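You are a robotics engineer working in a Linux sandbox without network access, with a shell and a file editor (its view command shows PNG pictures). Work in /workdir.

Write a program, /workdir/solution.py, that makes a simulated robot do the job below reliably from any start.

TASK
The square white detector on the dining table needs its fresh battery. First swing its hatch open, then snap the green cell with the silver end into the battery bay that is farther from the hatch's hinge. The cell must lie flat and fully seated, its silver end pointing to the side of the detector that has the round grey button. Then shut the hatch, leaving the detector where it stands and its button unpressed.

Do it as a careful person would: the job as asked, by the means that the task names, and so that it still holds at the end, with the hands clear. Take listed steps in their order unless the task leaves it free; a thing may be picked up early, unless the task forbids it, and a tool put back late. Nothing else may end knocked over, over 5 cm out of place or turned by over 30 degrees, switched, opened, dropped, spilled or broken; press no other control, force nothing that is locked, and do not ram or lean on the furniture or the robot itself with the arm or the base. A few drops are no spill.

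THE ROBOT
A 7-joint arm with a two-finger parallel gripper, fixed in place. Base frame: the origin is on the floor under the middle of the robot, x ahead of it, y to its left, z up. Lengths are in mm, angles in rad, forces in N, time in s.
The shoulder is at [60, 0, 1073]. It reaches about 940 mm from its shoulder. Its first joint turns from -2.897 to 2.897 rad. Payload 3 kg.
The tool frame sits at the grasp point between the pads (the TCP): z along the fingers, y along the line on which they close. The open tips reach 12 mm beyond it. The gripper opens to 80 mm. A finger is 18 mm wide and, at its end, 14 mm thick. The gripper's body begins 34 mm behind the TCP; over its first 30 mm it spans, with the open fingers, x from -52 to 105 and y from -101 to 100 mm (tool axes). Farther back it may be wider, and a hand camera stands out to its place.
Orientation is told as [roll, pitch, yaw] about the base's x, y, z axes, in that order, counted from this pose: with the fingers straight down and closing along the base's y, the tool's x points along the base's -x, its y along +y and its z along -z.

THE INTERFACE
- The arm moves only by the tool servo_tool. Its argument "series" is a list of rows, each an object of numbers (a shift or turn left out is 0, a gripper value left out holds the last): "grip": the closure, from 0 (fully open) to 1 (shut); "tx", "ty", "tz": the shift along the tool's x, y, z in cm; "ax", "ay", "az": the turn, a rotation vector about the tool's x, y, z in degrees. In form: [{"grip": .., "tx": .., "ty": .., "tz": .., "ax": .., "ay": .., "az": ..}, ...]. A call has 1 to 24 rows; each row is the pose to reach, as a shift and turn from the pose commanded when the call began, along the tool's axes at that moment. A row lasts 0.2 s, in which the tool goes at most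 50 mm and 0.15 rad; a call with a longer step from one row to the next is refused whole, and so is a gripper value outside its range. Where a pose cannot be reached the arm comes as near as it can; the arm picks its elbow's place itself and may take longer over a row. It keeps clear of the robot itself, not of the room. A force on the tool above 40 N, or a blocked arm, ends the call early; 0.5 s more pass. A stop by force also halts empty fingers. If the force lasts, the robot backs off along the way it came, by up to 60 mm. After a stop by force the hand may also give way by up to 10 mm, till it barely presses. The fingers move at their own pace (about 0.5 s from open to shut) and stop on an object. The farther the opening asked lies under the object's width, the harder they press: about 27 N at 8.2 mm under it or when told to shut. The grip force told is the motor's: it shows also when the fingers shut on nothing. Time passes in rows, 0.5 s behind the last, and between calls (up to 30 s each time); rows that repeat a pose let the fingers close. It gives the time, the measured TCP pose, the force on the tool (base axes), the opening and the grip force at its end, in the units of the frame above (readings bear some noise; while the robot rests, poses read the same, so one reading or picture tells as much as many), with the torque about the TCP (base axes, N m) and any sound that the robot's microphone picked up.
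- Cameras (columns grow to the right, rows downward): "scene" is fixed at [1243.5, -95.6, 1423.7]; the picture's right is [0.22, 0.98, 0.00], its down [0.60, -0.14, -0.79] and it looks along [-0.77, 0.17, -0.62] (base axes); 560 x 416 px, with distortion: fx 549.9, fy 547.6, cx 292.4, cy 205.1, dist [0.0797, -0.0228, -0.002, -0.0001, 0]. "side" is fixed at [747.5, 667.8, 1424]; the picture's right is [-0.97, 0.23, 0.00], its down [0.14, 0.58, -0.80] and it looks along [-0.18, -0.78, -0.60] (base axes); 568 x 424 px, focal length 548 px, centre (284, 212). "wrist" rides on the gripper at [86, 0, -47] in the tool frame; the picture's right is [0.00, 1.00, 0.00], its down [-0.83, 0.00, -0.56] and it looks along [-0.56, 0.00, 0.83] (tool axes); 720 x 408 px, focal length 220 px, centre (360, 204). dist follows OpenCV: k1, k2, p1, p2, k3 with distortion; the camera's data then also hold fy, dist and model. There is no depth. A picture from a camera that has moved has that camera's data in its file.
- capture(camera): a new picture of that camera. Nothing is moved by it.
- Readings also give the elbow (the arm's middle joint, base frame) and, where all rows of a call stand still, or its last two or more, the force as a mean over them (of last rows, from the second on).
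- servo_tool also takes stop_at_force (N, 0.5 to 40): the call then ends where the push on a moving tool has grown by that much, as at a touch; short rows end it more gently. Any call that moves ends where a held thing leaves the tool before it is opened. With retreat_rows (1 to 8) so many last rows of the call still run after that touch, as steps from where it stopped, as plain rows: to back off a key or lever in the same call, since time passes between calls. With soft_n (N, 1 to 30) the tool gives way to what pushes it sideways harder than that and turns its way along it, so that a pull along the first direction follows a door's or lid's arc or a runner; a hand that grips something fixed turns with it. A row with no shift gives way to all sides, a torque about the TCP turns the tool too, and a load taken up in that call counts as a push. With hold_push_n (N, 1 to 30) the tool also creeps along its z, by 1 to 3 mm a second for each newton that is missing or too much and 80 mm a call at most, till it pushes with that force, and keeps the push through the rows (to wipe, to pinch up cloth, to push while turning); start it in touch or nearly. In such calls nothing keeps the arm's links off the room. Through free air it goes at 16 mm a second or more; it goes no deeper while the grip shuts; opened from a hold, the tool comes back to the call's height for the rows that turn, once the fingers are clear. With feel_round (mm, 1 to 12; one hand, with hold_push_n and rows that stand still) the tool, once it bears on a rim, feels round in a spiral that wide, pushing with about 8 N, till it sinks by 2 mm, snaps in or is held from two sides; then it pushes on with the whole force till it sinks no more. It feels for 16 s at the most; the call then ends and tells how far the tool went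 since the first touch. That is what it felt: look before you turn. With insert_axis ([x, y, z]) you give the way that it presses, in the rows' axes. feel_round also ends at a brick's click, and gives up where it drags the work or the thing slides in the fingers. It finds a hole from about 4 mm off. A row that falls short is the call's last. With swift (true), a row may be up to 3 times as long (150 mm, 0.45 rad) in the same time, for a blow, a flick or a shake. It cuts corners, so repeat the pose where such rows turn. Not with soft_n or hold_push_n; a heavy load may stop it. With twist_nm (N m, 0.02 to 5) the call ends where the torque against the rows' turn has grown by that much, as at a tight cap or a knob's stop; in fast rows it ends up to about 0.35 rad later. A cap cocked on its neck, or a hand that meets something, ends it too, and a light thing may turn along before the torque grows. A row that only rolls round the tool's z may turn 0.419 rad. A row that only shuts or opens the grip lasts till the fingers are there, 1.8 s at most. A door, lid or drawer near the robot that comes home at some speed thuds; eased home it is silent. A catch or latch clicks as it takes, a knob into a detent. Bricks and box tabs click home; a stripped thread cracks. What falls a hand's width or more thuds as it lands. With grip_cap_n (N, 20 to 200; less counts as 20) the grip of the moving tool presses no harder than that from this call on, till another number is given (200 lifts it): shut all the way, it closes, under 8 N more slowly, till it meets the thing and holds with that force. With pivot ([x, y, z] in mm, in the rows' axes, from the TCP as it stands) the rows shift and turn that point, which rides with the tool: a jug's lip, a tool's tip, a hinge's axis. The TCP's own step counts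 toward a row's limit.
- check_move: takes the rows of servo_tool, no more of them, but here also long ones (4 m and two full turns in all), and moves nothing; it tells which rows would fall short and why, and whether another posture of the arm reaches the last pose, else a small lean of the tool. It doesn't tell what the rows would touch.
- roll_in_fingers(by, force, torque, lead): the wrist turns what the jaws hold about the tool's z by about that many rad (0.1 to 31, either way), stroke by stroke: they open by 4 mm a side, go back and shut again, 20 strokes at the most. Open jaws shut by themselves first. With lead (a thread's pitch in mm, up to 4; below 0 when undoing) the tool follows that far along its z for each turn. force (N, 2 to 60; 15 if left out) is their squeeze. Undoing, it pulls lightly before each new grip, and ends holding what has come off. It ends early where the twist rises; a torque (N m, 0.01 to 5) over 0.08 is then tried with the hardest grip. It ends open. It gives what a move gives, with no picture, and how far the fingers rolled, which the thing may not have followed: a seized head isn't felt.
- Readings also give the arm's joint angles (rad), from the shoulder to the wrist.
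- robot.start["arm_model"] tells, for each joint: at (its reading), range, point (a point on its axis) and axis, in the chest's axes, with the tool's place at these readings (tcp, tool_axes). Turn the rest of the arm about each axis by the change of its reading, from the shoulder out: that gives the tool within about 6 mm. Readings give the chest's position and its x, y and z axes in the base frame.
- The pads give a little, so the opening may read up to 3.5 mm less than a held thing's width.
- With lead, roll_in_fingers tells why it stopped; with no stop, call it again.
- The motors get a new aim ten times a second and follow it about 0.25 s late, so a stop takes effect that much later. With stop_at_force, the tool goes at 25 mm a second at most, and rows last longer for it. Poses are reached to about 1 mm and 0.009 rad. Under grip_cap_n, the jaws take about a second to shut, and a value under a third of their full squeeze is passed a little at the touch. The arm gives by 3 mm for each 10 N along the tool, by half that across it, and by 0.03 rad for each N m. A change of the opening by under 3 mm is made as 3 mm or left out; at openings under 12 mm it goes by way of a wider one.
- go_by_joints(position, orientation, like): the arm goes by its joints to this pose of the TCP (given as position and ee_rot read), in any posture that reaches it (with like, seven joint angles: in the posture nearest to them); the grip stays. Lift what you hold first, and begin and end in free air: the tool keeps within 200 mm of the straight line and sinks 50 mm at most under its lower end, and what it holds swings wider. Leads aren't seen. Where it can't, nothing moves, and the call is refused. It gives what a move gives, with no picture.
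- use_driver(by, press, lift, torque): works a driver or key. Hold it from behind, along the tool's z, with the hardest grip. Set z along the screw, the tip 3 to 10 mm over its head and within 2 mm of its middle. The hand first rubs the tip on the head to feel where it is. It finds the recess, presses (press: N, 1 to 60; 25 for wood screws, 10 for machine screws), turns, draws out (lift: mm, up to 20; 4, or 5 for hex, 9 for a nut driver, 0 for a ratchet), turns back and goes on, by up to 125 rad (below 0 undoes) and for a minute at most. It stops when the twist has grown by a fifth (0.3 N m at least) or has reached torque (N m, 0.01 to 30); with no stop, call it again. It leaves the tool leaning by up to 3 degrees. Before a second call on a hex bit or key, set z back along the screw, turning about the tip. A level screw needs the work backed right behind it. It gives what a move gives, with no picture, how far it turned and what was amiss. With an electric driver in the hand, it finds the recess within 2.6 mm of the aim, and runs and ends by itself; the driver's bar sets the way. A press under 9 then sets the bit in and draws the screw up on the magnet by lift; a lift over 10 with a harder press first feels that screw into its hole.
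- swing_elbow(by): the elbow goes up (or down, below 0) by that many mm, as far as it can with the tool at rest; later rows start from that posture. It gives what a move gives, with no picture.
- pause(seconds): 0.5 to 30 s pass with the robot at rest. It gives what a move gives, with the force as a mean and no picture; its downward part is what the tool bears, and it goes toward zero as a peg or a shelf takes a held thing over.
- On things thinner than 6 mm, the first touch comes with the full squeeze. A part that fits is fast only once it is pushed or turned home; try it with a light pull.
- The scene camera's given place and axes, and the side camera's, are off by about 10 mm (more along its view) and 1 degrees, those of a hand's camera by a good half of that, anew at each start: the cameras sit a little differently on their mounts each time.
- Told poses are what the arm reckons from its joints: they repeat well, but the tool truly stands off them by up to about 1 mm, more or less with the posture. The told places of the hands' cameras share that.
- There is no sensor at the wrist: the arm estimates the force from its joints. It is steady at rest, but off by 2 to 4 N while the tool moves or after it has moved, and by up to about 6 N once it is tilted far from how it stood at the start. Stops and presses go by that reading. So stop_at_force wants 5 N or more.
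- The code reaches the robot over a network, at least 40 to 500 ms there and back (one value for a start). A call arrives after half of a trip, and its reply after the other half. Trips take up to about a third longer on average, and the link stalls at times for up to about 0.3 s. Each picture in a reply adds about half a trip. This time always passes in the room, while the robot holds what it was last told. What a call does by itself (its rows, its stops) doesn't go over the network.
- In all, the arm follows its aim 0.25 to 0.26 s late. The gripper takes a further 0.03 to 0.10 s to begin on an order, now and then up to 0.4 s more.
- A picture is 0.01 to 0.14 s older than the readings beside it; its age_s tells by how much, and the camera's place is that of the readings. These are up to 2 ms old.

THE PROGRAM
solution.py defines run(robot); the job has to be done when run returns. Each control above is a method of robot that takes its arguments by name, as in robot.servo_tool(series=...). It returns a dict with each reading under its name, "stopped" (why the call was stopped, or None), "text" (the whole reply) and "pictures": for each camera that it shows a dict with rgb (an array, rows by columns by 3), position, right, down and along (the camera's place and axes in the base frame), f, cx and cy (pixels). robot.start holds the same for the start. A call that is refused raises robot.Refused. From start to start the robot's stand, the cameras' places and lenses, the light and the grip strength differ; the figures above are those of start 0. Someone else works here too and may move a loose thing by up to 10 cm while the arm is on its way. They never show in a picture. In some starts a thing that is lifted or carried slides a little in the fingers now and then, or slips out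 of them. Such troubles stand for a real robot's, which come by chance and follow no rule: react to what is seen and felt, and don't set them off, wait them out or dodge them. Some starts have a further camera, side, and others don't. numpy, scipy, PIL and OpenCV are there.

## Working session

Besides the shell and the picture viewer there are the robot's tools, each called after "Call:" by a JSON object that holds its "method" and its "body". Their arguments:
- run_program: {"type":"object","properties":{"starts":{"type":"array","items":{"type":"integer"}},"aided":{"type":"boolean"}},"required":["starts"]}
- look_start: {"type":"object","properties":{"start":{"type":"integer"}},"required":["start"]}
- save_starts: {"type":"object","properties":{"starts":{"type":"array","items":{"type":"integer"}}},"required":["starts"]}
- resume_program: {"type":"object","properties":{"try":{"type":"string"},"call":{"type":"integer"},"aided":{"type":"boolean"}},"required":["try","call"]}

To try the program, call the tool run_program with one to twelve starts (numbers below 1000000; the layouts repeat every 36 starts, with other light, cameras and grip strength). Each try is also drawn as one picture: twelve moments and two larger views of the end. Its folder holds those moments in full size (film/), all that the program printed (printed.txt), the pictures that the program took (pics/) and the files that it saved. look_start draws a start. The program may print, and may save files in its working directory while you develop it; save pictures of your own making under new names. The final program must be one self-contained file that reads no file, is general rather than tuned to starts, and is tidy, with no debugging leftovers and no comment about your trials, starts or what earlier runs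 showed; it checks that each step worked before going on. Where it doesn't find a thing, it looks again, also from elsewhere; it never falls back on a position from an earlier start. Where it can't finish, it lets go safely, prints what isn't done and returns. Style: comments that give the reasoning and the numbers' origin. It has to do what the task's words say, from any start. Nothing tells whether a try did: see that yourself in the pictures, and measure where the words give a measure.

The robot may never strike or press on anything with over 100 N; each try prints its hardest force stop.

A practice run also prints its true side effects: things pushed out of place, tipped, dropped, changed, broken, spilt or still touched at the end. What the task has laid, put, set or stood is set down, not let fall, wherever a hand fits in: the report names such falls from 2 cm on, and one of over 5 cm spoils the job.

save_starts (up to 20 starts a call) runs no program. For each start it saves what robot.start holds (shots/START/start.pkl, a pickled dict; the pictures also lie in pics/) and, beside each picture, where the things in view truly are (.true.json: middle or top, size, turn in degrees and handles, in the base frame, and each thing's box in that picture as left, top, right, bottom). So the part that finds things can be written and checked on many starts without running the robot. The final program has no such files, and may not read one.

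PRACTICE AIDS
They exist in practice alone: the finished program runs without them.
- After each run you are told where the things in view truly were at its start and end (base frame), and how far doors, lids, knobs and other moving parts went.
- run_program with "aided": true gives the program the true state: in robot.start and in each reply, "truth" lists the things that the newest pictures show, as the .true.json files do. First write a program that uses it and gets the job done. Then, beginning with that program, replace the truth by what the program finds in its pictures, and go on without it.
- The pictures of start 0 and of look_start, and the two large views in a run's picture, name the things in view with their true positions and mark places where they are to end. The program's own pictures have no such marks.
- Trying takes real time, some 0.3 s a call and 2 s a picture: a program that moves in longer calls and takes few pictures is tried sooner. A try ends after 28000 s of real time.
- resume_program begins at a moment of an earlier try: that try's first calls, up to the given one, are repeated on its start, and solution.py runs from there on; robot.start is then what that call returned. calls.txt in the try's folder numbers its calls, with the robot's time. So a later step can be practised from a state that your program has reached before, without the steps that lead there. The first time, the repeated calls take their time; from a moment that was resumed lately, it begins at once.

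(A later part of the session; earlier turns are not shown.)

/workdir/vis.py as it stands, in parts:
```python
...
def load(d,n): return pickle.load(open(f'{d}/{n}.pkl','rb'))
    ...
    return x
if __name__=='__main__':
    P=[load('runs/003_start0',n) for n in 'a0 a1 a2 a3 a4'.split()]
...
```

```bash
cd /workdir; cat > pv.py <<'E'
import sys,glob,cv2,numpy as np,json,os
def pics(run): return sorted(glob.glob(f'runs/{run}/pics/*_wrist.png'),key=lambda f:int(os.path.basename(f).split('_')[0]))
def pic(f):
    p=json.load(open(f[:-4]+'.json')); p['rgb']=cv2.imread(f)[...,::-1].copy(); return p
if __name__=='__main__':
    # usage: pv.py scale crop|- run:i,j ...
    sc=float(sys.argv[1]); crop=None if sys.argv[2]=='-' else [int(x) for x in sys.argv[2].split(',')]; ims=[]
    for a in sys.argv[3:]:
        run,idx=a.split(':'); F=pics(run)
        for i in idx.split(','):
            im=cv2.imread(F[int(i)])
            if crop: im=im[crop[1]:crop[3],crop[0]:crop[2]]
            im=cv2.resize(im,None,fx=sc,fy=sc,interpolation=cv2.INTER_CUBIC if sc>1 else cv2.INTER_AREA); cv2.putText(im,f'{run}:{i}',(3,18),0,.5,(255,0,255),2); ims.append(im)
    k=max(1,min(len(ims),1500//ims[0].shape[1]))
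    while len(ims)%k: ims.append(ims[0]*0)
    cv2.imwrite('v/s.png',np.vstack([np.hstack(ims[i:i+k]) for i in range(0,len(ims),k)]))
E
grep -E 'capture|^find_lamps \[\]|put_in' runs/009_start2/log.txt | head -24 | cut -c1-60 | cat -n | tail -9; python3 pv.py 1 - 009_start2:9,10,18 009_start0:17,18,19
```

```text
    16	        53 capture | cell ([780.0, 100.0, 777.0], 90.0, 0) h
    17	        57 capture | cell ([780.0, 100.0, 777.0], 90.0, 0) h
    18	        65 capture | cell ([734.0, 141.0, 821.0], -1.0, 0) h
    19	find_lamps [] | cell ([734.0, 141.0, 821.0], -1.0, 0) hatch 
    20	!! put_in_bay Trouble('the detector is no longer where it wa
    21	        69 capture | cell ([734.0, 141.0, 777.0], -1.0, 0) h
    22	        71 capture | cell ([734.0, 141.0, 777.0], -1.0, 0) h
    23	        73 capture | cell ([734.0, 141.0, 777.0], -1.0, 0) h
    24	        75 capture | cell ([734.0, 141.0, 777.0], -1.0, 0) h
```

View /workdir/v/s.png

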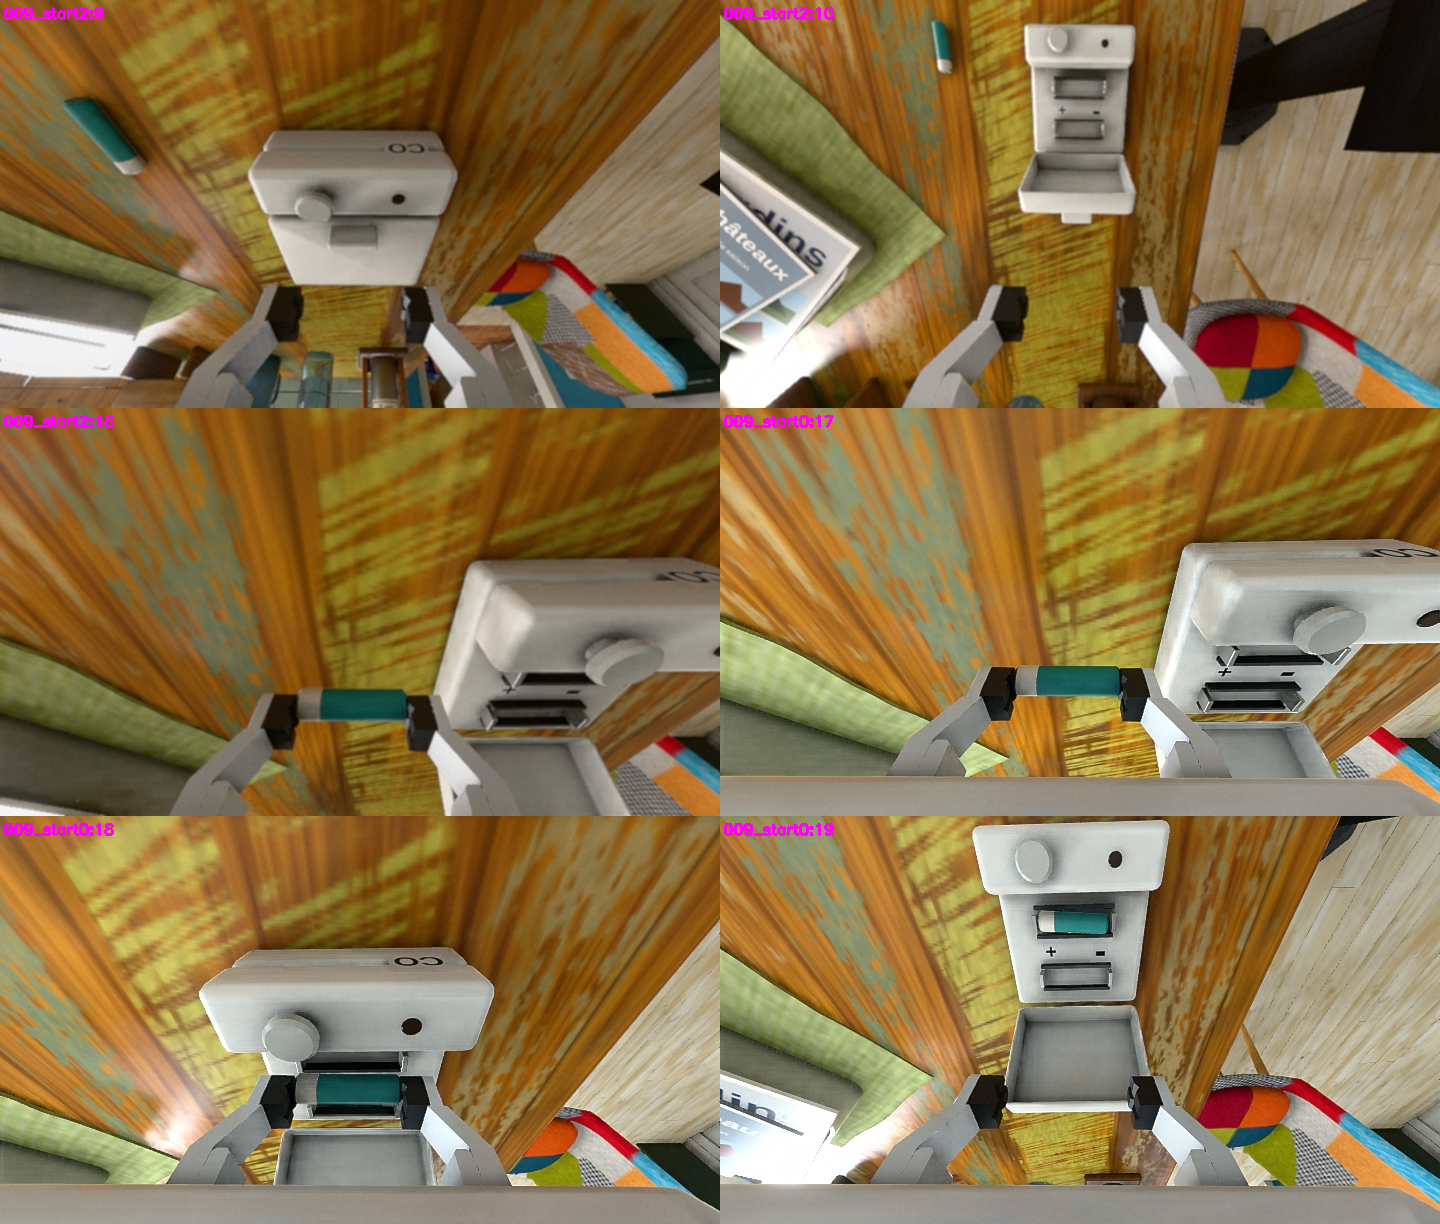

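```bash
cd /workdir && cat build.sh && wc -l src/* && cat src/a_head.py src/b_vision.py
```

```text
#!/bin/bash
cd /workdir; cat src/a_head.py src/b_vision.py src/c_arm.py src/d_job.py > core.py
if [ "$1" = debug ]; then cat core.py src/z_debug.py > solution.py; else cp core.py solution.py; fi
python3 -m py_compile solution.py
  100 src/a_head.py
  230 src/b_vision.py
  126 src/c_arm.py
  359 src/d_job.py
   47 src/z_debug.py
  862 total
"""Open the detector's hatch, seat the green cell in the front bay, shut the hatch.

The fixed cameras only say roughly where to look. The hand camera does the measuring, after its
mounting error and the table's height have been solved from the wood grain seen from several sides.
The hatch is swung by its fin. The cell is held by its ends, because the wall in front of the bay
and the open hatch behind it leave no room for a hand that closes across the bay.

Lengths are in mm, angles in degrees, forces in N.
"""
import itertools
import math
from collections import namedtuple

import cv2
import numpy as np
from scipy.ndimage import map_coordinates
from scipy.optimize import least_squares, minimize
from scipy.spatial.transform import Rotation

# The detector's shape, triangulated from close pictures. Its frame has the origin on the table
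# under its middle, u along the hinge towards the button's side, v towards the hinge, w up.
# Boxes are given as (lowest corner, highest corner), the hatch's in the shut position.
FLOOR, TOP, FIN_TOP = 25.0, 50.0, 70.0
BASE = ((-55, -62.5, 0), (55, 62.5, FLOOR))
STRIP = ((-55, -62.5, FLOOR), (55, -29, TOP))       # the fixed front part, with lamp and button
BUTTON = ((9, -56.5, TOP), (31, -34.5, 60))
HATCH = ((-55, -27, FLOOR + 1), (55, 62.5, TOP))
FIN = ((-15, -23.5, TOP), (15, -17.5, FIN_TOP))
FIN_V, FIN_WIDTH = -20.5, 30.0
HINGE = np.array([0, 62.5, 27.0])
HATCH_STOP = 110.0                                  # the hinge has friction and holds at any angle
LAMP, LAMP_RADIUS = np.array([-25, -45.5, TOP + 0.5]), 4.2
SEAM_V = -28.0
FRONT_BAY_V, REAR_BAY_V = -9.5, 35.5                # the front bay is the one far from the hinge
RAIL_V, RAIL_TOP = 10.0, FLOOR + 4.5                # two dark rails flank each bay
CONTACT_TOP = FLOOR + 11.0                          # a metal contact stands at each end of a bay

CELL_LENGTH, CELL_RADIUS, GREEN_LENGTH = 50.0, 6.5, 38.0

TIP = 12.5                  # the fingertips reach this far beyond the TCP
PAD_HALF_WIDTH = 9.0
CAMERA = np.array([86.0, 0.0, -47.0])               # the hand camera's place in the tool frame
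SHOULDER = np.array([60.0, 0.0])
USUAL_TABLE = 750.0         # a dining table's usual height; only aims the first, distant looks
GRIP_FORCE = 40             # firm, and harmless to a steel cell and a solid plastic fin
TOUCH_FORCE = 6             # just above the 2 to 4 N by which the force estimate is off
SNAP_FORCE = 26             # push fits take up to about 25 N


class Trouble(Exception):
    """A step did not work out."""


def turn(axis, degrees):
    return Rotation.from_rotvec(np.radians(degrees) * np.asarray(axis, float)).as_matrix()


def heading(degrees):
    return np.array([math.cos(math.radians(degrees)), math.sin(math.radians(degrees)), 0.0])


def bearing(vector):
    return math.degrees(math.atan2(vector[1], vector[0]))


def wrap(degrees):
    return (degrees + 180) % 360 - 180


def up(mm):
    return np.array([0.0, 0.0, mm])


def grid(*axes):
    return np.stack(np.meshgrid(*axes, indexing="ij"), -1).reshape(-1, len(axes)).astype(float)


def swung(points, angle):
    """Where points of the shut hatch are once it is open by this angle (detector frame)."""
    return (np.asarray(points, float) - HINGE) @ turn([-1, 0, 0], angle).T + HINGE


class Detector:
    """The detector's place. side is +1 if the button is to the right seen from the front, else -1."""

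    def __init__(self, x, y, table, yaw, side):
        self.origin, self.yaw, self.side = np.array([x, y, table]), yaw, side
        self.axes = np.column_stack([side * heading(yaw), heading(yaw + 90), up(1)])

    def world(self, points):
        return np.asarray(points, float) @ self.axes.T + self.origin

    def local(self, points):
        return (np.asarray(points, float) - self.origin) @ self.axes


# angle is the bearing in which the silver end points.
Cell = namedtuple("Cell", "centre angle")


# ---------------------------------------------------------------------------------- seeing

class View:
    """A picture with its camera. mount corrects the camera's told place: shift, rotation vector."""

    def __init__(self, picture, mount=np.zeros(6)):
        self.rgb = picture["rgb"]
        told = np.column_stack([picture["right"], picture["down"], picture["along"]])
        self.position = np.asarray(picture["position"], float) + told @ mount[:3]
        self.axes = told @ Rotation.from_rotvec(mount[3:]).as_matrix()
        self.focal = np.array([picture["f"], picture.get("fy", picture["f"])])
        self.centre = np.array([picture["cx"], picture["cy"]]) - 0.5    # pixels count from their middles
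        self.radial = picture.get("dist", (0, 0))[:2]                   # the other terms are under a pixel

    def project(self, points):
        """Pixels of base-frame points; points outside the lens's field land far off the picture."""
        q = (np.asarray(points, float) - self.position) @ self.axes
        xy = q[..., :2] / np.maximum(q[..., 2:], 1e-3)
        r2 = np.minimum((xy ** 2).sum(-1, keepdims=True), 1.0)
        pixels = xy * (1 + self.radial[0] * r2 + self.radial[1] * r2 ** 2) * self.focal + self.centre
        return np.clip(pixels, -1e4, 1e4)

    def rays(self, pixels):
        """Directions through pixels of the hand camera, which has no distortion."""
        xy = (pixels - self.centre) / self.focal
        return np.column_stack([xy, np.ones(len(xy))]) @ self.axes.T

    def on_plane(self, pixels, z):
        rays = self.rays(pixels)
        return self.position + rays * (z - self.position[2]) / rays[:, 2:]

    def sample(self, image, points):
        pixels = self.project(points)
        return map_coordinates(image, [pixels[..., 1], pixels[..., 0]], order=1, mode="nearest")


class Plan:
    """A view redrawn as a map of the level plane through `middle`, at `scale` mm a pixel."""

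    def __init__(self, view, middle, reach, scale, last_row=math.inf):
        self.corner, self.scale = np.asarray(middle, float) - [reach, reach, 0], scale
        steps = np.arange(int(2 * reach / scale))
        source = view.project(self.world(np.stack(np.meshgrid(steps, steps), -1))).astype(np.float32)
        rows, columns = view.rgb.shape[:2]
        self.seen = ((source > 1) & (source < [columns - 2, min(rows - 2, last_row)])).all(-1)
        self.rgb = cv2.remap(view.rgb, source, None, cv2.INTER_CUBIC, borderMode=cv2.BORDER_REPLICATE)

    def world(self, cells):
        cells = np.asarray(cells, float)
        return self.corner + np.concatenate([cells * self.scale, np.zeros_like(cells[..., :1])], -1)


FINGER_ROW = 240    # the fingers show below this row of the hand camera's picture


def whiteness(rgb):
    """1 on white or grey, 0 on the strongly coloured wood, whatever the brightness."""
    rgb = rgb.astype(np.float32)
    most, least = rgb.max(-1), rgb.min(-1)
    return np.clip((0.42 - (most - least) / (most + 1)) / 0.17, 0, 1) * np.clip((most - 35) / 25, 0, 1)


def greenness(rgb):
    """The cell's blue-green has far less red than green and blue; the table's paint has not."""
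    red, green, blue = np.moveaxis(rgb.astype(np.float32), -1, 0)
    return (np.minimum(green, blue) - red) / (np.maximum(green, blue) + 15)


def white_boxes(view, table, last_row=math.inf):
    """(score, place) of detector-sized white patches amid colour within the arm's reach, best first."""
    scale = 5
    plan = Plan(view, [450, 0, table + 0.7 * TOP], 900, scale, last_row)
    seen = plan.seen.astype(np.float32)
    white = whiteness(plan.rgb) * seen
    radius = np.hypot(*np.meshgrid(*[np.arange(-26, 27) * scale] * 2))

    def mean(region):
        kernel = region.astype(np.float32) / region.sum()
        share = cv2.filter2D(seen, -1, kernel)
        return np.where(share > 0.5, cv2.filter2D(white, -1, kernel) / (share + 1e-6), np.nan)

    # A disc that fits into the detector, and a ring that clears its corners and visible sides.
    score = np.nan_to_num(mean(radius < 60) - mean((radius > 95) & (radius < 125)))
    found = []
    while score.max() > 0.5:
        row, column = np.unravel_index(score.argmax(), score.shape)
        place = plan.world([column, row])
        if 250 < np.linalg.norm(place[:2] - SHOULDER) < 850:
            found.append((float(score.max()), place))
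        cv2.circle(score, (int(column), int(row)), 120 // scale, 0, -1)
    return found


def calibrate(pictures, middle):
    """The table's height and the hand camera's mount, so that the grain agrees in all pictures."""
    sift, features = cv2.SIFT_create(2500, contrastThreshold=0.012), []
    for picture in pictures:
        # Maps of any level plane show the table undistorted, so its grain matches from all sides.
        view = View(picture)
        plan = Plan(view, middle, 220, 0.7, FINGER_ROW)
        mask = cv2.erode(plan.seen.astype(np.uint8), np.ones((15, 15), np.uint8))
        keys, descriptors = sift.detectAndCompute(cv2.cvtColor(plan.rgb, cv2.COLOR_RGB2GRAY), mask)
        if len(keys) < 20:
            raise Trouble("the table shows too little grain to calibrate the hand camera")
        cells = np.array([key.pt for key in keys])
        features.append((cells, view.project(plan.world(cells)), descriptors))

    pairs = []
    for i, j in itertools.combinations(range(len(pictures)), 2):
        nearest = cv2.BFMatcher().knnMatch(features[i][2], features[j][2], k=2)
        matches = [(m.queryIdx, m.trainIdx) for m, n in nearest if m.distance < 0.75 * n.distance]
        if len(matches) >= 20:
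            a, b = np.array(matches).T
            flat = cv2.findHomography(features[i][0][a], features[j][0][b], cv2.RANSAC, 1.5)[1].ravel() > 0
            if flat.sum() >= 20:    # what is not in the table's plane drops out here
                pairs.append((i, j, features[i][1][a[flat]], features[j][1][b[flat]]))
    if len({k for pair in pairs for k in pair[:2]}) < len(pictures):
        raise Trouble("the pictures of the table do not match")

    def gaps(x):
        views = [View(picture, x[1:]) for picture in pictures]
        return np.concatenate([(views[i].on_plane(a, x[0]) - views[j].on_plane(b, x[0]))[:, :2].ravel()
                               for i, j, a, b in pairs])

    x = least_squares(gaps, np.r_[middle[2], np.zeros(6)], loss="soft_l1", f_scale=0.4,
                      x_scale=[1, 1, 1, 1, 0.005, 0.005, 0.005]).x
    # The mount is off by some 6 mm; several times that means a false solution.
    if np.median(np.abs(gaps(x))) > 1.0 or np.linalg.norm(x[1:4]) > 30:
        raise Trouble("the hand camera's calibration is not consistent")
    return x[0], x[1:]


def ring(centre, radii):
    return np.array([centre + radius * heading(angle) for radius in radii for angle in range(0, 360, 30)])


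def stripe(half_length, v, w, half_width, beside):
    """A dark line along u: points on it, and points on the white to both sides."""
    along = np.linspace(-half_length, half_length, 25)
    return grid(along, v + half_width * np.array([-0.7, 0, 0.7]), [w]), grid(along, [v - beside, v + beside], [w])


# Dark marks on the white case, each as (dark points, light points).
LAMP_MARK = (ring(LAMP, [0.45 * LAMP_RADIUS, 0.85 * LAMP_RADIUS]), ring(LAMP, [1.3 * LAMP_RADIUS]))
SHUT_MARKS = [LAMP_MARK, stripe(48, SEAM_V, TOP - 2, 0.8, 4)]
OPEN_MARKS = [LAMP_MARK] + [stripe(24, bay + offset, (FLOOR + RAIL_TOP) / 2, 1.2, 4)
                            for bay in (FRONT_BAY_V, REAR_BAY_V) for offset in (-RAIL_V, RAIL_V)]


def find_lamps(view, near, reach):
    """The middles of lamp-sized dark spots on white within reach of `near`, at its height."""
    plan = Plan(view, near, reach, max(0.25, reach / 250))
    shade, white = plan.rgb.astype(np.float32).mean(-1), whiteness(view.rgb)
    around = cv2.morphologyEx(shade, cv2.MORPH_CLOSE, np.ones([int(7 / plan.scale) * 2 + 1] * 2, np.uint8))
    _, _, stats, centres = cv2.connectedComponentsWithStats(((shade < 0.55 * around) & plan.seen).astype(np.uint8))
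    return [plan.world(centre) for (_, _, width, height, area), centre in zip(stats, centres)
            if 0.5 < area * plan.scale ** 2 / (math.pi * LAMP_RADIUS ** 2) < 1.8
            and max(width, height) * plan.scale < 13
            and view.sample(white, ring(plan.world(centre), [2 * LAMP_RADIUS])).mean() > 0.7]


def fit_detector(view, near, table, marks):
    """The detector's place from the given marks, the lamp first, or None if they do not show."""
    grey = cv2.GaussianBlur(view.rgb.astype(np.float32).mean(-1), (0, 0), 0.6)

    def contrasts(detector):
        return np.array([1 - view.sample(grey, detector.world(dark)).mean()
                         / (view.sample(grey, detector.world(light)).mean() + 1) for dark, light in marks])

    def merit(detector):
        # The lamp fixes the place and counts as much as all lines, which fix the direction.
        lamp, *lines = contrasts(detector)
        return lamp + np.mean(lines)

    guesses = []
    for lamp in find_lamps(view, [near[0], near[1], table + LAMP[2]], 170):
        for side, yaw in itertools.product((1, -1), np.arange(-180, 180, 1.5)):
            x, y, _ = lamp - Detector(0, 0, 0, yaw, side).world(LAMP)
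            guesses.append(Detector(x, y, table, yaw, side))
    if not guesses:
        return None
    best = max(guesses, key=merit)
    start = np.array([*best.origin[:2], best.yaw])
    x, y, yaw = minimize(lambda p: -merit(Detector(p[0], p[1], table, p[2], best.side)), start, method="Nelder-Mead",
                         options=dict(initial_simplex=start + np.eye(4, 3), xatol=0.02, fatol=1e-4)).x
    best = Detector(x, y, table, yaw, best.side)
    lamp, *lines = contrasts(best)
    return best if lamp > 0.35 and np.median(lines) > 0.15 else None


def hatch_angle(view, detector):
    """The angle at which the model's outline best covers the white in the picture."""
    vote = 2 * whiteness(view.rgb) - 1
    vote[FINGER_ROW:] = 0

    def cover(angle):
        mask = np.zeros(vote.shape, np.uint8)
        for box, swing in ((BASE, 0), (STRIP, 0), (HATCH, angle), (FIN, angle)):
            pixels = view.project(detector.world(swung(grid(*zip(*box)), swing)))
            cv2.fillConvexPoly(mask, cv2.convexHull(np.int32(pixels * 16)), 1, shift=4)
        return vote[mask > 0].sum()

    return float(max(np.arange(0, HATCH_STOP + 8), key=cover))


def find_cells(view, near, reach):
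    """The cells within reach of `near` if their axes lie at its height, nearest first."""
    plan = Plan(view, near, reach, max(0.3, reach / 500))
    green, white = (greenness(plan.rgb) > 0.2) & plan.seen, whiteness(view.rgb)
    cells = []
    for outline in cv2.findContours(green.astype(np.uint8), cv2.RETR_EXTERNAL, cv2.CHAIN_APPROX_NONE)[0]:
        if not 250 < cv2.contourArea(outline) * plan.scale ** 2 < 1100:     # 38 by 13 mm, wider from aslant
            continue
        patch = np.zeros(green.shape, np.uint8)
        cv2.drawContours(patch, [outline], 0, 1, -1)
        points = plan.world(np.argwhere(patch)[:, ::-1])
        middle = points.mean(0)
        spread, directions = np.linalg.eigh(np.cov(points[:, :2].T))
        width, length = np.sqrt(12 * spread)        # the sides of a rectangle with this spread
        if not (9 < width < 23 and 29 < length < 52):
            continue
        along = np.r_[directions[:, 1], 0]
        reaches = length / 2 + np.arange(2.0, 8.0)
        ahead, behind = (view.sample(white, middle + np.outer(sign * reaches, along)).mean() for sign in (1, -1))
        if abs(ahead - behind) > 0.3:
            along *= np.sign(ahead - behind)
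            cells.append(Cell(middle + along * (CELL_LENGTH - GREEN_LENGTH) / 2, bearing(along)))
    return sorted(cells, key=lambda cell: np.linalg.norm(cell.centre - near))
```

```bash
cd /workdir && cat src/c_arm.py src/z_debug.py pv.py
```

```text
# ---------------------------------------------------------------------------------- moving

class Pose(namedtuple("Pose", "position yaw lean")):
    """A pose with the closing line level. The camera looks along the bearing yaw; lean tips the
    fingers about the closing line towards the camera's side, which raises the camera."""

    @property
    def axes(self):
        return turn([0, 0, 1], self.yaw) @ np.diag([-1.0, 1.0, -1.0]) @ turn([0, 1, 0], self.lean)

    def shifted(self, by):
        return self._replace(position=self.position + by)

    def at_height(self, z):
        return self.shifted(up(z - self.position[2]))


def camera_at(place, yaw, lean):
    pose = Pose(np.asarray(place, float), yaw, lean)
    return pose.shifted(-pose.axes @ CAMERA)


def looking_at(target, height, yaw, lean=0):
    """The camera this high over the target, with the target amid the part of the picture that is
    free of the fingers; on an upright hand that part is centred 17 degrees ahead of straight down."""
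    return camera_at(target + up(height) - heading(yaw) * height * math.tan(math.radians(17 - lean)), yaw, lean)


def wrist_turn(pose):
    """The last joint's turn from the middle of its range, which is 164 degrees to either side
    of a yaw 45 degrees left of the way that the arm points."""
    return wrap(pose.yaw - bearing(pose.position[:2] - SHOULDER) - 45)


def line(start, end, step):
    """Poses from start to end, turning the way round that keeps off the last joint's stops."""
    start, end = (pose._replace(yaw=bearing(pose.position[:2] - SHOULDER) + 45 + wrist_turn(pose))
                  for pose in (start, end))
    angle = math.hypot(end.yaw - start.yaw, end.lean - start.lean)
    count = math.ceil(max(np.linalg.norm(end.position - start.position) / step, angle / 7, 1))    # a row's limit is 8.6
    return [Pose(*(a + (b - a) * i / count for a, b in zip(start, end))) for i in range(1, count + 1)]


class Arm:
    def __init__(self, robot):
        self.robot = robot
        self.read(robot.start)

    def read(self, reply):
        self.opening = reply["opening"]
        self.axes = Rotation.from_euler("xyz", reply["ee_rot"]).as_matrix() @ np.diag([-1.0, 1.0, -1.0])
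        yaw = bearing(self.axes[:, 1]) - 90
        lean = math.degrees(math.atan2(-self.axes[:, 2] @ heading(yaw), -self.axes[2, 2]))
        self.pose = Pose(np.array(reply["position"], float), yaw, lean)

    def rows(self, poses):
        rows = []
        for pose in poses:
            shift = (pose.position - self.pose.position) @ self.axes / 10
            spin = Rotation.from_matrix(self.axes.T @ pose.axes).as_rotvec(degrees=True)
            rows.append(dict(zip(("tx", "ty", "tz", "ax", "ay", "az"), map(float, (*shift, *spin)))))
        return rows

    def follow(self, poses, **options):
        """Runs through the poses and returns why the arm stopped early, or None."""
        for first in range(0, len(poses), 23):      # 24 rows a call; the last repeats, to come to rest
            rows = self.rows(poses[first:first + 23])
            reply = self.robot.servo_tool(series=rows + rows[-1:], **options)
            self.read(reply)
            if reply["stopped"]:
                return reply["stopped"]
        return None

    def move(self, pose, step=30, exact=False):
        """A move through free air. Rows count from the commanded pose but are worked out from the
        measured one, so a second go takes out what the first has left."""
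        for _ in range(3):
            stopped = self.follow(line(self.pose, pose, step))
            if stopped:
                raise Trouble(f"a move was stopped: {stopped}")
            if np.linalg.norm(self.pose.position - pose.position) < (0.7 if exact else 4):
                return
        if np.linalg.norm(self.pose.position - pose.position) > 4:
            raise Trouble("the arm does not reach a pose")

    def feel(self, pose, force=TOUCH_FORCE, step=4):
        """Goes slowly towards the pose; True if it met something on the way."""
        return self.follow(line(self.pose, pose, step), stop_at_force=force) is not None

    def reaches(self, poses):
        return (all(abs(wrist_turn(pose)) < 155 for pose in poses)
                and "would fall short" not in self.robot.check_move(series=self.rows(poses))["text"])

    def open_to(self, opening):
        self.read(self.robot.servo_tool(series=[{"grip": 1 - opening / 80}] * 2, grip_cap_n=GRIP_FORCE))

    def holds(self, width):
        return -4 < self.opening - width < 2.5      # the pads give by up to 3.5 mm

    def picture(self, camera="wrist"):
        return self.robot.capture(camera=camera)["pictures"][camera]


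# ---------------------------------------------------------------------------------- keeping clear

def hand_points(opening):
    """Points through the fingers, which thicken towards the hand, its body and its camera."""
    fingers = np.vstack([grid(np.linspace(-1, 1, 5) * PAD_HALF_WIDTH,
                              sign * (opening / 2 + np.linspace(0, 14 + 0.3 * (TIP - z), 5)), [z])
                         for z in np.linspace(-34, TIP, 13) for sign in (1, -1)])
    body = grid(np.linspace(-52, 35, 13), np.linspace(-101, 101, 27), [-34, -50, -70, -100])
    camera = grid(np.linspace(35, 105, 11), np.linspace(-25, 25, 7), [-34, -50, -70])
    return fingers, np.vstack([body, camera])


def clearance(points, detector, hatch):
    """The least distance from base-frame points to the detector with its hatch at this angle."""
    fixed = detector.local(points)
    moving = swung(fixed, -hatch)
    boxes = [(fixed, box) for box in (BASE, STRIP, BUTTON)] + [(moving, box) for box in (HATCH, FIN)]
    for bay in (FRONT_BAY_V, REAR_BAY_V):
        boxes.append((fixed, ((-29, bay - 11.5, FLOOR), (29, bay + 11.5, RAIL_TOP))))
        boxes += [(fixed, ((u - 1.5, bay - 6, FLOOR), (u + 1.5, bay + 6, CONTACT_TOP))) for u in (-28.5, 28.5)]
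    return min(np.linalg.norm(np.maximum(0, np.maximum(low - p, p - high)), axis=1).min() for p, (low, high) in boxes)




# ======== debug wrapper (development only) ========
_run = run
def run(robot):
    import pickle, functools
    log = open('log.txt', 'w'); state = {'truth': None, 'n': 0, 't': 0}
    def P(*a): print(*a, file=log); log.flush()
    def T():
        t = {x['name']: x for x in state['truth'] or []}
        c, h, b = t.get('rechargeable cell'), t.get('detector hatch'), t.get('detector front bay')
        return f"| cell {c and (c['centre'], c['yaw'], c['tilt'])} hatch {h and h['now']} bay {b and (b['top'], b['yaw'])}"
    class Spy:
        Refused = robot.Refused; start = robot.start
        def __getattr__(s, name):
            def call(**k):
                o = getattr(robot, name)(**k)
                if name != 'check_move': state['n'] += 1
                if name == 'capture': state['truth'] = o.get('truth')
                if name == 'servo_tool':
                    state['t'] = o['time']
                    P('      ', state['n'], o['time'], len(k['series']), o['position'], o['ee_rot'], 'F', o['wrist_force'], 'op', o['opening'], o.get('heard', ''), (o['stopped'] or '')[:90])
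                if name == 'capture': P('       ', state['n'], 'capture', T())
                o.pop('truth', None)
                return o
            return call
    def fmt(r):
        if isinstance(r, Detector): return f"Det({np.round(r.world([0, FRONT_BAY_V, FLOOR]), 2)}, {r.yaw:.2f}, {r.side})"
        if isinstance(r, Cell): return f"Cell({np.round(r.centre, 1)}, {r.angle:.1f})"
        if isinstance(r, Grasp): return f"Grasp({np.round(r.pose.position, 1)}, {r.pose.yaw:.0f}, {r.pose.lean}, {r.width}, {r.ready})"
        if isinstance(r, (list, tuple)): return '[' + ', '.join(fmt(x) for x in r) + ']'
        if isinstance(r, np.ndarray): return str(np.round(r, 3))
        if isinstance(r, float): return f'{r:.2f}'
        return str(r)[:60]
    def spy(f, name):
        @functools.wraps(f)
        def g(*a, **k):
            try: r = f(*a, **k)
            except Exception as e:
                P('!!', name, repr(e)); raise
            P(name, fmt(r), T()); return r
        return g
    G = globals()
    for n in ('calibrate', 'fit_detector', 'hatch_angle', 'find_cells', 'find_lamps'): G[n] = spy(G[n], n)
    for n in ('press', 'pick', 'lay_aside', 'put_in_bay', 'cell_in_bay', 'swing_hatch'):
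        if hasattr(Job, n): setattr(Job, n, spy(getattr(Job, n), n))
    _run(Spy())
import sys,glob,cv2,numpy as np,json,os
def pics(run): return sorted(glob.glob(f'runs/{run}/pics/*_wrist.png'),key=lambda f:int(os.path.basename(f).split('_')[0]))
def pic(f):
    p=json.load(open(f[:-4]+'.json')); p['rgb']=cv2.imread(f)[...,::-1].copy(); return p
if __name__=='__main__':
    # usage: pv.py scale crop|- run:i,j ...
    sc=float(sys.argv[1]); crop=None if sys.argv[2]=='-' else [int(x) for x in sys.argv[2].split(',')]; ims=[]
    for a in sys.argv[3:]:
        run,idx=a.split(':'); F=pics(run)
        for i in idx.split(','):
            im=cv2.imread(F[int(i)])
            if crop: im=im[crop[1]:crop[3],crop[0]:crop[2]]
            im=cv2.resize(im,None,fx=sc,fy=sc,interpolation=cv2.INTER_CUBIC if sc>1 else cv2.INTER_AREA); cv2.putText(im,f'{run}:{i}',(3,18),0,.5,(255,0,255),2); ims.append(im)
    k=max(1,min(len(ims),1500//ims[0].shape[1]))
    while len(ims)%k: ims.append(ims[0]*0)
    cv2.imwrite('v/s.png',np.vstack([np.hstack(ims[i:i+k]) for i in range(0,len(ims),k)]))
```

```bash
cd /workdir && cat src/d_job.py
```

```text
# ---------------------------------------------------------------------------------- the job

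SAFE_HEIGHT = 145       # over the table: the fingers and a held cell pass over the open hatch (112)
OPEN_ENOUGH = 100       # from this angle on, the hatch is out of the hand's way
END_OPENING = 66        # 8 mm of room at either end of the cell
SIDE_OPENING = 26

# width is what the fingers will hold; ready means that the cell can go into the bay as it is held.
Grasp = namedtuple("Grasp", "pose opening width ready")


class Job:
    def __init__(self, robot):
        self.robot, self.arm = robot, Arm(robot)
        self.mount = self.detector = self.free_place = None
        self.hatch = 0.0

    @property
    def table(self):
        return self.detector.origin[2]

    @property
    def front_yaw(self):
        """The hand closes along the hinge, with its camera in front, away from the hatch."""
        return self.detector.yaw + 90

    def view(self):
        return View(self.arm.picture(), self.mount)

    def rise(self, z):
        if self.arm.pose.position[2] < z - 5:
            self.arm.move(self.arm.pose.at_height(z))

    def travel(self, pose):
        """Up, over and down, so that nothing is swept on the way."""
        level = self.table + SAFE_HEIGHT
        self.rise(level)
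        if pose.position[2] < level:
            self.arm.move(pose.at_height(level))
        self.arm.move(pose)

    def is_clear(self, poses, opening):
        """Whether the hand keeps off the detector and the table in all these poses."""
        for part, margin, lowest in zip(hand_points(opening), (1.5, 6), (1, 6)):
            points = np.vstack([pose.position + part @ pose.axes.T for pose in poses])
            if points[:, 2].min() < self.table + lowest or clearance(points, self.detector, self.hatch) < margin:
                return False
        return True

    # ------------------------------------------------------------------ the detector

    def rough_places(self):
        """Where the detector may be: by the first pictures, then by looks round from high up."""
        found = [box for camera, picture in self.robot.start["pictures"].items() if camera != "wrist"
                 for box in white_boxes(View(picture), USUAL_TABLE)]
        yield from (place for score, place in sorted(found, key=lambda box: -box[0]) if score > 0.8)
        for angle in (0, 40, -40, 80, -80):
            yield np.r_[SHOULDER, USUAL_TABLE] + 550 * heading(angle)

    def find_detector(self):
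        """Finds the detector, calibrating the hand camera on the table round it."""
        high = 420      # the hand passes over things up to a third of a metre tall
        for place in self.rough_places():
            facing = bearing(place[:2] - SHOULDER)
            pose = looking_at(np.r_[place[:2], USUAL_TABLE], high, facing)
            self.rise(pose.position[2])
            if not self.arm.reaches([pose]):
                continue
            self.arm.move(pose)
            pictures = [self.arm.picture()]
            boxes = white_boxes(View(pictures[0]), USUAL_TABLE, FINGER_ROW)
            if not boxes or boxes[0][0] < 0.85:
                continue
            middle = np.r_[boxes[0][1][:2], USUAL_TABLE]
            self.arm.move(looking_at(middle, high, facing))
            # Turning the hand tells the camera's place across the tool, leaning it the place along it.
            for height, yaw, lean in ((240, 0, 0), (240, 85, 0), (270, 85, 30), (240, 170, 0), (270, 170, 30)):
                self.arm.move(looking_at(middle, height, facing + yaw, lean))
                pictures.append(self.arm.picture())
            try:
                table, self.mount = calibrate(pictures, middle)
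            except Trouble as trouble:
                print(f"Looking further: {trouble}.")
                continue
            for picture in reversed(pictures):
                self.detector = fit_detector(View(picture, self.mount), middle, table, SHUT_MARKS)
                if self.detector:
                    return
        raise Trouble("the detector was not found")

    def refit(self, view, marks):
        found = fit_detector(view, self.detector.origin, self.table, marks)
        if found and found.side == self.detector.side:
            self.detector = found
            return True
        return False

    def inspect(self):
        """Measures the hatch's angle from above, then the detector's place from close by."""
        for _ in range(3):
            before = self.detector.origin
            self.travel(camera_at(self.detector.world([0, 50, 300]), self.front_yaw, 18))
            view = self.view()
            marks = next((marks for marks in (OPEN_MARKS, SHUT_MARKS) if self.refit(view, marks)), None)
            self.hatch = min(hatch_angle(view, self.detector), HATCH_STOP)
            if np.linalg.norm(self.detector.origin - before) < 15:
                break
        if marks is OPEN_MARKS:
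            self.refit(self.look_into_bay(), marks)
        elif marks is SHUT_MARKS and self.hatch < 10:
            # From right above the seam, its depth does not shift it in the picture.
            self.hatch = 0.0
            self.arm.move(camera_at(self.detector.world([0, SEAM_V, 190]), self.front_yaw, 15))
            self.refit(self.view(), marks)

    def look_into_bay(self):
        """A view that is steep enough to see the front bay behind the strip."""
        self.travel(camera_at(self.detector.world([0, -40, SAFE_HEIGHT - CAMERA[2]]), self.front_yaw, 0))
        return self.view()

    def check_lamp(self, view):
        """Makes sure that the detector is still where it was measured."""
        lamp = self.detector.world(LAMP)
        if not any(np.linalg.norm(found - lamp) < 3 for found in find_lamps(view, lamp, 25)):
            raise Trouble("the detector is no longer where it was")

    def press(self, point):
        """Presses with shut fingertips on a point of the detector; returns the height felt there."""
        pose = Pose(self.detector.world(point) + up(TIP), self.front_yaw, 0)
        self.arm.open_to(0)
        self.travel(pose.shifted(up(10)))
        self.check_lamp(self.view())
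        # The arm gives by 3 mm for 10 N, so it has to aim some 10 mm deep.
        if not self.arm.feel(pose.shifted(up(-16)), SNAP_FORCE, step=1.3):
            raise Trouble("the fingertips met nothing to press")
        felt = self.arm.pose.position[2] - TIP - self.table
        self.arm.move(self.arm.pose.shifted(up(15)), step=3)
        return felt

    # ------------------------------------------------------------------ the hatch

    def fin_pose(self, angle, slant, lift=0.0):
        """The pads on the fin's ends, the hand slanted to the front from the hatch's normal.
        16.5 mm over the hatch, the fingertips' corners clear it at any slant."""
        return Pose(self.detector.world(swung([0, FIN_V, TOP + 16.5 + lift], angle)), self.front_yaw, angle - slant)

    def swing_hatch(self, goal):
        """Turns the hand with the hatch, so that the loose detector is not dragged. Gripping anew
        at 50 degrees keeps the hand between 20 degrees to the front and 40 to the back."""
        stops = [self.hatch] + [50.0] * ((self.hatch - 50) * (goal - 50) < 0) + [goal]
        for start, end in zip(stops, stops[1:]):
            slant = 10 if start + end < 100 else 70
            grip = self.fin_pose(start, slant)
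            if start == self.hatch:
                self.arm.open_to(FIN_WIDTH + 16)
                self.travel(grip.shifted(-40 * grip.axes[:, 2]))
                if start < 20:      # farther open, the lamp is out of the picture
                    self.check_lamp(self.view())
                self.arm.move(grip.shifted(-18 * grip.axes[:, 2]), exact=True)
                if self.arm.feel(grip):
                    raise Trouble("the fingers met something on the way to the fin")
            else:
                self.arm.move(self.fin_pose(start, slant, lift=3))
            self.arm.move(grip, exact=True)
            self.arm.open_to(0)
            if not self.arm.holds(FIN_WIDTH):
                raise Trouble("the fingers missed the fin")
            # The last degrees before the hatch is shut go by feel, to ease it home.
            arc = np.linspace(start, max(end, 5), math.ceil(abs(end - start) / 4) + 1)[1:]
            stopped = self.arm.follow([self.fin_pose(angle, slant) for angle in arc])
            if stopped or not self.arm.holds(FIN_WIDTH):
                raise Trouble(f"the hatch did not follow: {stopped or 'its fin slipped'}")
            if end == 0:
                self.arm.follow([self.fin_pose(angle, slant) for angle in np.arange(4.5, -3, -0.5)],
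                                stop_at_force=TOUCH_FORCE)
            self.arm.open_to(FIN_WIDTH + 12)
        self.arm.move(self.arm.pose.shifted(-35 * self.arm.axes[:, 2]), step=15)

    def open_hatch(self):
        self.inspect()
        if self.hatch < OPEN_ENOUGH:
            self.swing_hatch(HATCH_STOP - 2)
            self.inspect()
        if self.hatch < OPEN_ENOUGH:
            raise Trouble(f"the hatch is only {self.hatch:.0f} degrees open")

    def shut_hatch(self):
        self.inspect()
        if self.hatch > 0:
            self.swing_hatch(0)
            self.inspect()
        if self.hatch > 0 or abs(self.press([0, FIN_V, FIN_TOP]) - FIN_TOP) > 2.5:
            raise Trouble("the hatch is not shut")

    # ------------------------------------------------------------------ the cell

    def find_cell(self):
        """Looks for the cell on the table, from over the detector and then from all round it."""
        middle = self.detector.world([0, 0, CELL_RADIUS])
        facing = bearing(middle[:2] - SHOULDER)
        for height, yaw in ((300, self.front_yaw), (300, facing), (300, facing + 170), (420, facing - 85)):
            self.travel(looking_at(middle, height, yaw, 10))
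            cells = find_cells(self.view(), middle, 450)
            if cells:
                return cells[0]
        raise Trouble("the cell is not to be seen")

    def grasps(self, cell):
        """Ways to take the cell, the best first. Leaning gains reach or room beside the detector."""
        ready_yaw = cell.angle + 90 * self.detector.side    # turned to front_yaw, silver points along u
        for across, lean, flip, aside in itertools.product((0, 90), (0, 15, -15, 30, -30), (0, 180), (0, 4, -4)):
            # The fingertips end 3 mm past the cell's axis, so that the cell hangs out below them
            # and is between the contacts when they land on these; leaning, a corner is the limit.
            sine, cosine = abs(math.sin(math.radians(lean))), math.cos(math.radians(lean))
            past_axis = min(3.0, (CELL_RADIUS - 1.5 - PAD_HALF_WIDTH * sine) / cosine)
            pose = Pose(cell.centre, ready_yaw + across + flip, lean)
            pose = pose.shifted(aside * heading(pose.yaw) - (TIP - past_axis) * pose.axes[:, 2])
            opening, width = (SIDE_OPENING, 2 * CELL_RADIUS) if across else (END_OPENING, CELL_LENGTH)
            yield Grasp(pose, opening, width, not (across or flip or aside) and past_axis > 2)

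    def usable_grasps(self, cell):
        for grasp in sorted(self.grasps(cell), key=lambda grasp: not grasp.ready):
            way = [grasp.pose.shifted(up(height)) for height in (SAFE_HEIGHT, 90, 60, 40, 20, 10, 0)]
            if self.is_clear(way, grasp.opening) and self.arm.reaches([way[0], way[-1]]):
                yield grasp

    def pick(self, cell):
        """Takes the cell, looking again on the way down, as it may be moved or roll meanwhile."""
        for _ in range(6):
            grasp = next(self.usable_grasps(cell), None)
            if grasp is None:
                raise Trouble("there is no way to take the cell where it lies")
            self.arm.open_to(grasp.opening)
            over = grasp.pose.shifted(up(50))
            if np.linalg.norm(self.arm.pose.position - over.position) > 12 or abs(wrap(self.arm.pose.yaw - over.yaw)) > 10:
                self.travel(over)
            self.arm.move(over, exact=True)
            seen = find_cells(self.view(), cell.centre, 130)
            before, cell = cell, seen[0] if seen else self.find_cell()
            if np.linalg.norm(cell.centre - before.centre) < 1.5 and abs(wrap(cell.angle - before.angle)) < 2:
                break
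        else:
            raise Trouble("the cell does not lie still")
        self.arm.move(grasp.pose.shifted(up(16)), exact=True)
        if self.arm.feel(grasp.pose):
            raise Trouble("the fingers met something on the way to the cell")
        self.arm.move(grasp.pose, exact=True)
        self.arm.open_to(0)
        if not self.arm.holds(grasp.width):
            raise Trouble("the fingers missed the cell")
        return cell, grasp

    def carry(self, poses, grasp):
        """Carries the cell through the poses, checking that it stays in the fingers."""
        for pose in poses:
            self.arm.move(pose, step=20)
            if not self.arm.holds(grasp.width):
                raise Trouble("the cell slipped out of the fingers")

    def way_to(self, goal, opening):
        """A way for the held cell to a pose that is clear from above: low, if there is room."""
        start = self.arm.pose
        for z in (max(start.position[2] + 15, goal.position[2]), self.table + SAFE_HEIGHT):
            way = [start.at_height(z), goal.at_height(z), goal]
            if self.is_clear([pose.shifted(up(-5)) for pose in line(way[0], way[1], 10)], opening):
                break
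        return way

    def lay_aside(self, cell, grasp):
        """Lays the cell on the free place, turned so that it can be taken ready for the bay."""
        for angle in self.detector.yaw + np.array([45, 0, 90, -45, 135, 180, -90, -135]):
            spin = angle - cell.angle
            pose = Pose(self.free_place + turn([0, 0, 1], spin) @ (grasp.pose.position - cell.centre),
                        grasp.pose.yaw + spin, grasp.pose.lean)
            if (self.is_clear([pose, pose.shifted(up(40))], grasp.opening) and self.arm.reaches([pose])
                    and any(new.ready for new in itertools.islice(self.usable_grasps(Cell(self.free_place, angle)), 1))):
                self.carry(self.way_to(pose.shifted(up(12)), grasp.opening), grasp)
                self.arm.feel(pose.shifted(up(-3)), step=2)
                self.arm.open_to(grasp.opening)
                return Cell(self.free_place, angle)
        raise Trouble("there is no room to turn the cell")

    def put_in_bay(self, grasp):
        """Brings the cell in along the bay's axis, lands the fingertips on the contacts, lets go."""
        landed = Pose(self.detector.world([0, FRONT_BAY_V, CONTACT_TOP + TIP]), self.front_yaw, 0)
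        over = landed.shifted(up(12))
        side = math.copysign(1, self.detector.local(self.arm.pose.position)[0])
        entry = over.shifted(side * 115 * self.detector.axes[:, 0])
        self.carry(self.way_to(entry, CELL_LENGTH), grasp)
        self.check_lamp(self.view())
        self.carry([over], grasp)
        self.arm.move(over, exact=True)
        self.check_lamp(self.view())
        self.arm.feel(landed.shifted(up(-4)), step=1.5)
        self.arm.open_to(CELL_LENGTH + 9)
        self.arm.move(over.shifted(up(10)), step=8)

    def cell_in_bay(self):
        """The middle of the cell in the detector's frame if it lies rightly in the front bay."""
        view = self.look_into_bay()
        self.refit(view, OPEN_MARKS)
        bay = self.detector.world([0, FRONT_BAY_V, FLOOR + CELL_RADIUS])
        for cell in find_cells(view, bay, 60):
            # The bay leaves the cell 2 mm of play to all sides, which is also 5 degrees of turn.
            if (np.linalg.norm(cell.centre - bay) < 4.5
                    and abs(wrap(cell.angle - bearing(self.detector.axes[:, 0]))) < 8):
                return self.detector.local(cell.centre)
        return None

    def seat_cell(self):
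        self.open_hatch()
        middle = self.cell_in_bay()
        if middle is None:
            cell = self.find_cell()
            if self.free_place is None:
                away = heading(bearing(cell.centre - self.detector.origin))
                self.free_place = self.detector.origin + 150 * away + up(CELL_RADIUS)
            cell, grasp = self.pick(cell)
            if not grasp.ready:
                cell, grasp = self.pick(self.lay_aside(cell, grasp))
            self.put_in_bay(grasp)
            middle = self.cell_in_bay()
        if middle is None:
            raise Trouble("the cell does not lie in the bay")
        seated = FLOOR + 2 * CELL_RADIUS
        if abs(self.press([middle[0], middle[1], seated]) - seated) > 2.5 or self.cell_in_bay() is None:
            raise Trouble("the cell is not fully seated")

    # ------------------------------------------------------------------ the whole

    def let_go(self):
        self.arm.open_to(min(80, self.arm.opening + 12))
        self.rise(self.table + SAFE_HEIGHT)

    def attempt(self, step, tries):
        """Every step begins by looking, so after a trouble it can simply begin again."""
        for left in reversed(range(tries)):
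            try:
                return step()
            except (Trouble, self.robot.Refused) as trouble:
                print(f"Trouble: {trouble}.")
                if self.detector:
                    self.let_go()
                if not left:
                    raise


def run(robot):
    job = Job(robot)
    steps = [("finding the detector", job.find_detector, 2), ("opening the hatch", job.open_hatch, 4),
             ("seating the cell", job.seat_cell, 8), ("shutting the hatch", job.shut_hatch, 4)]
    for done, (_, step, tries) in enumerate(steps):
        try:
            job.attempt(step, tries)
        except (Trouble, robot.Refused):
            print("Not done: " + ", ".join(name for name, _, _ in steps[done:]) + ".")
            return
    job.rise(job.table + 220)
    print("Done: the cell is seated in the front bay and the hatch is shut.")
```

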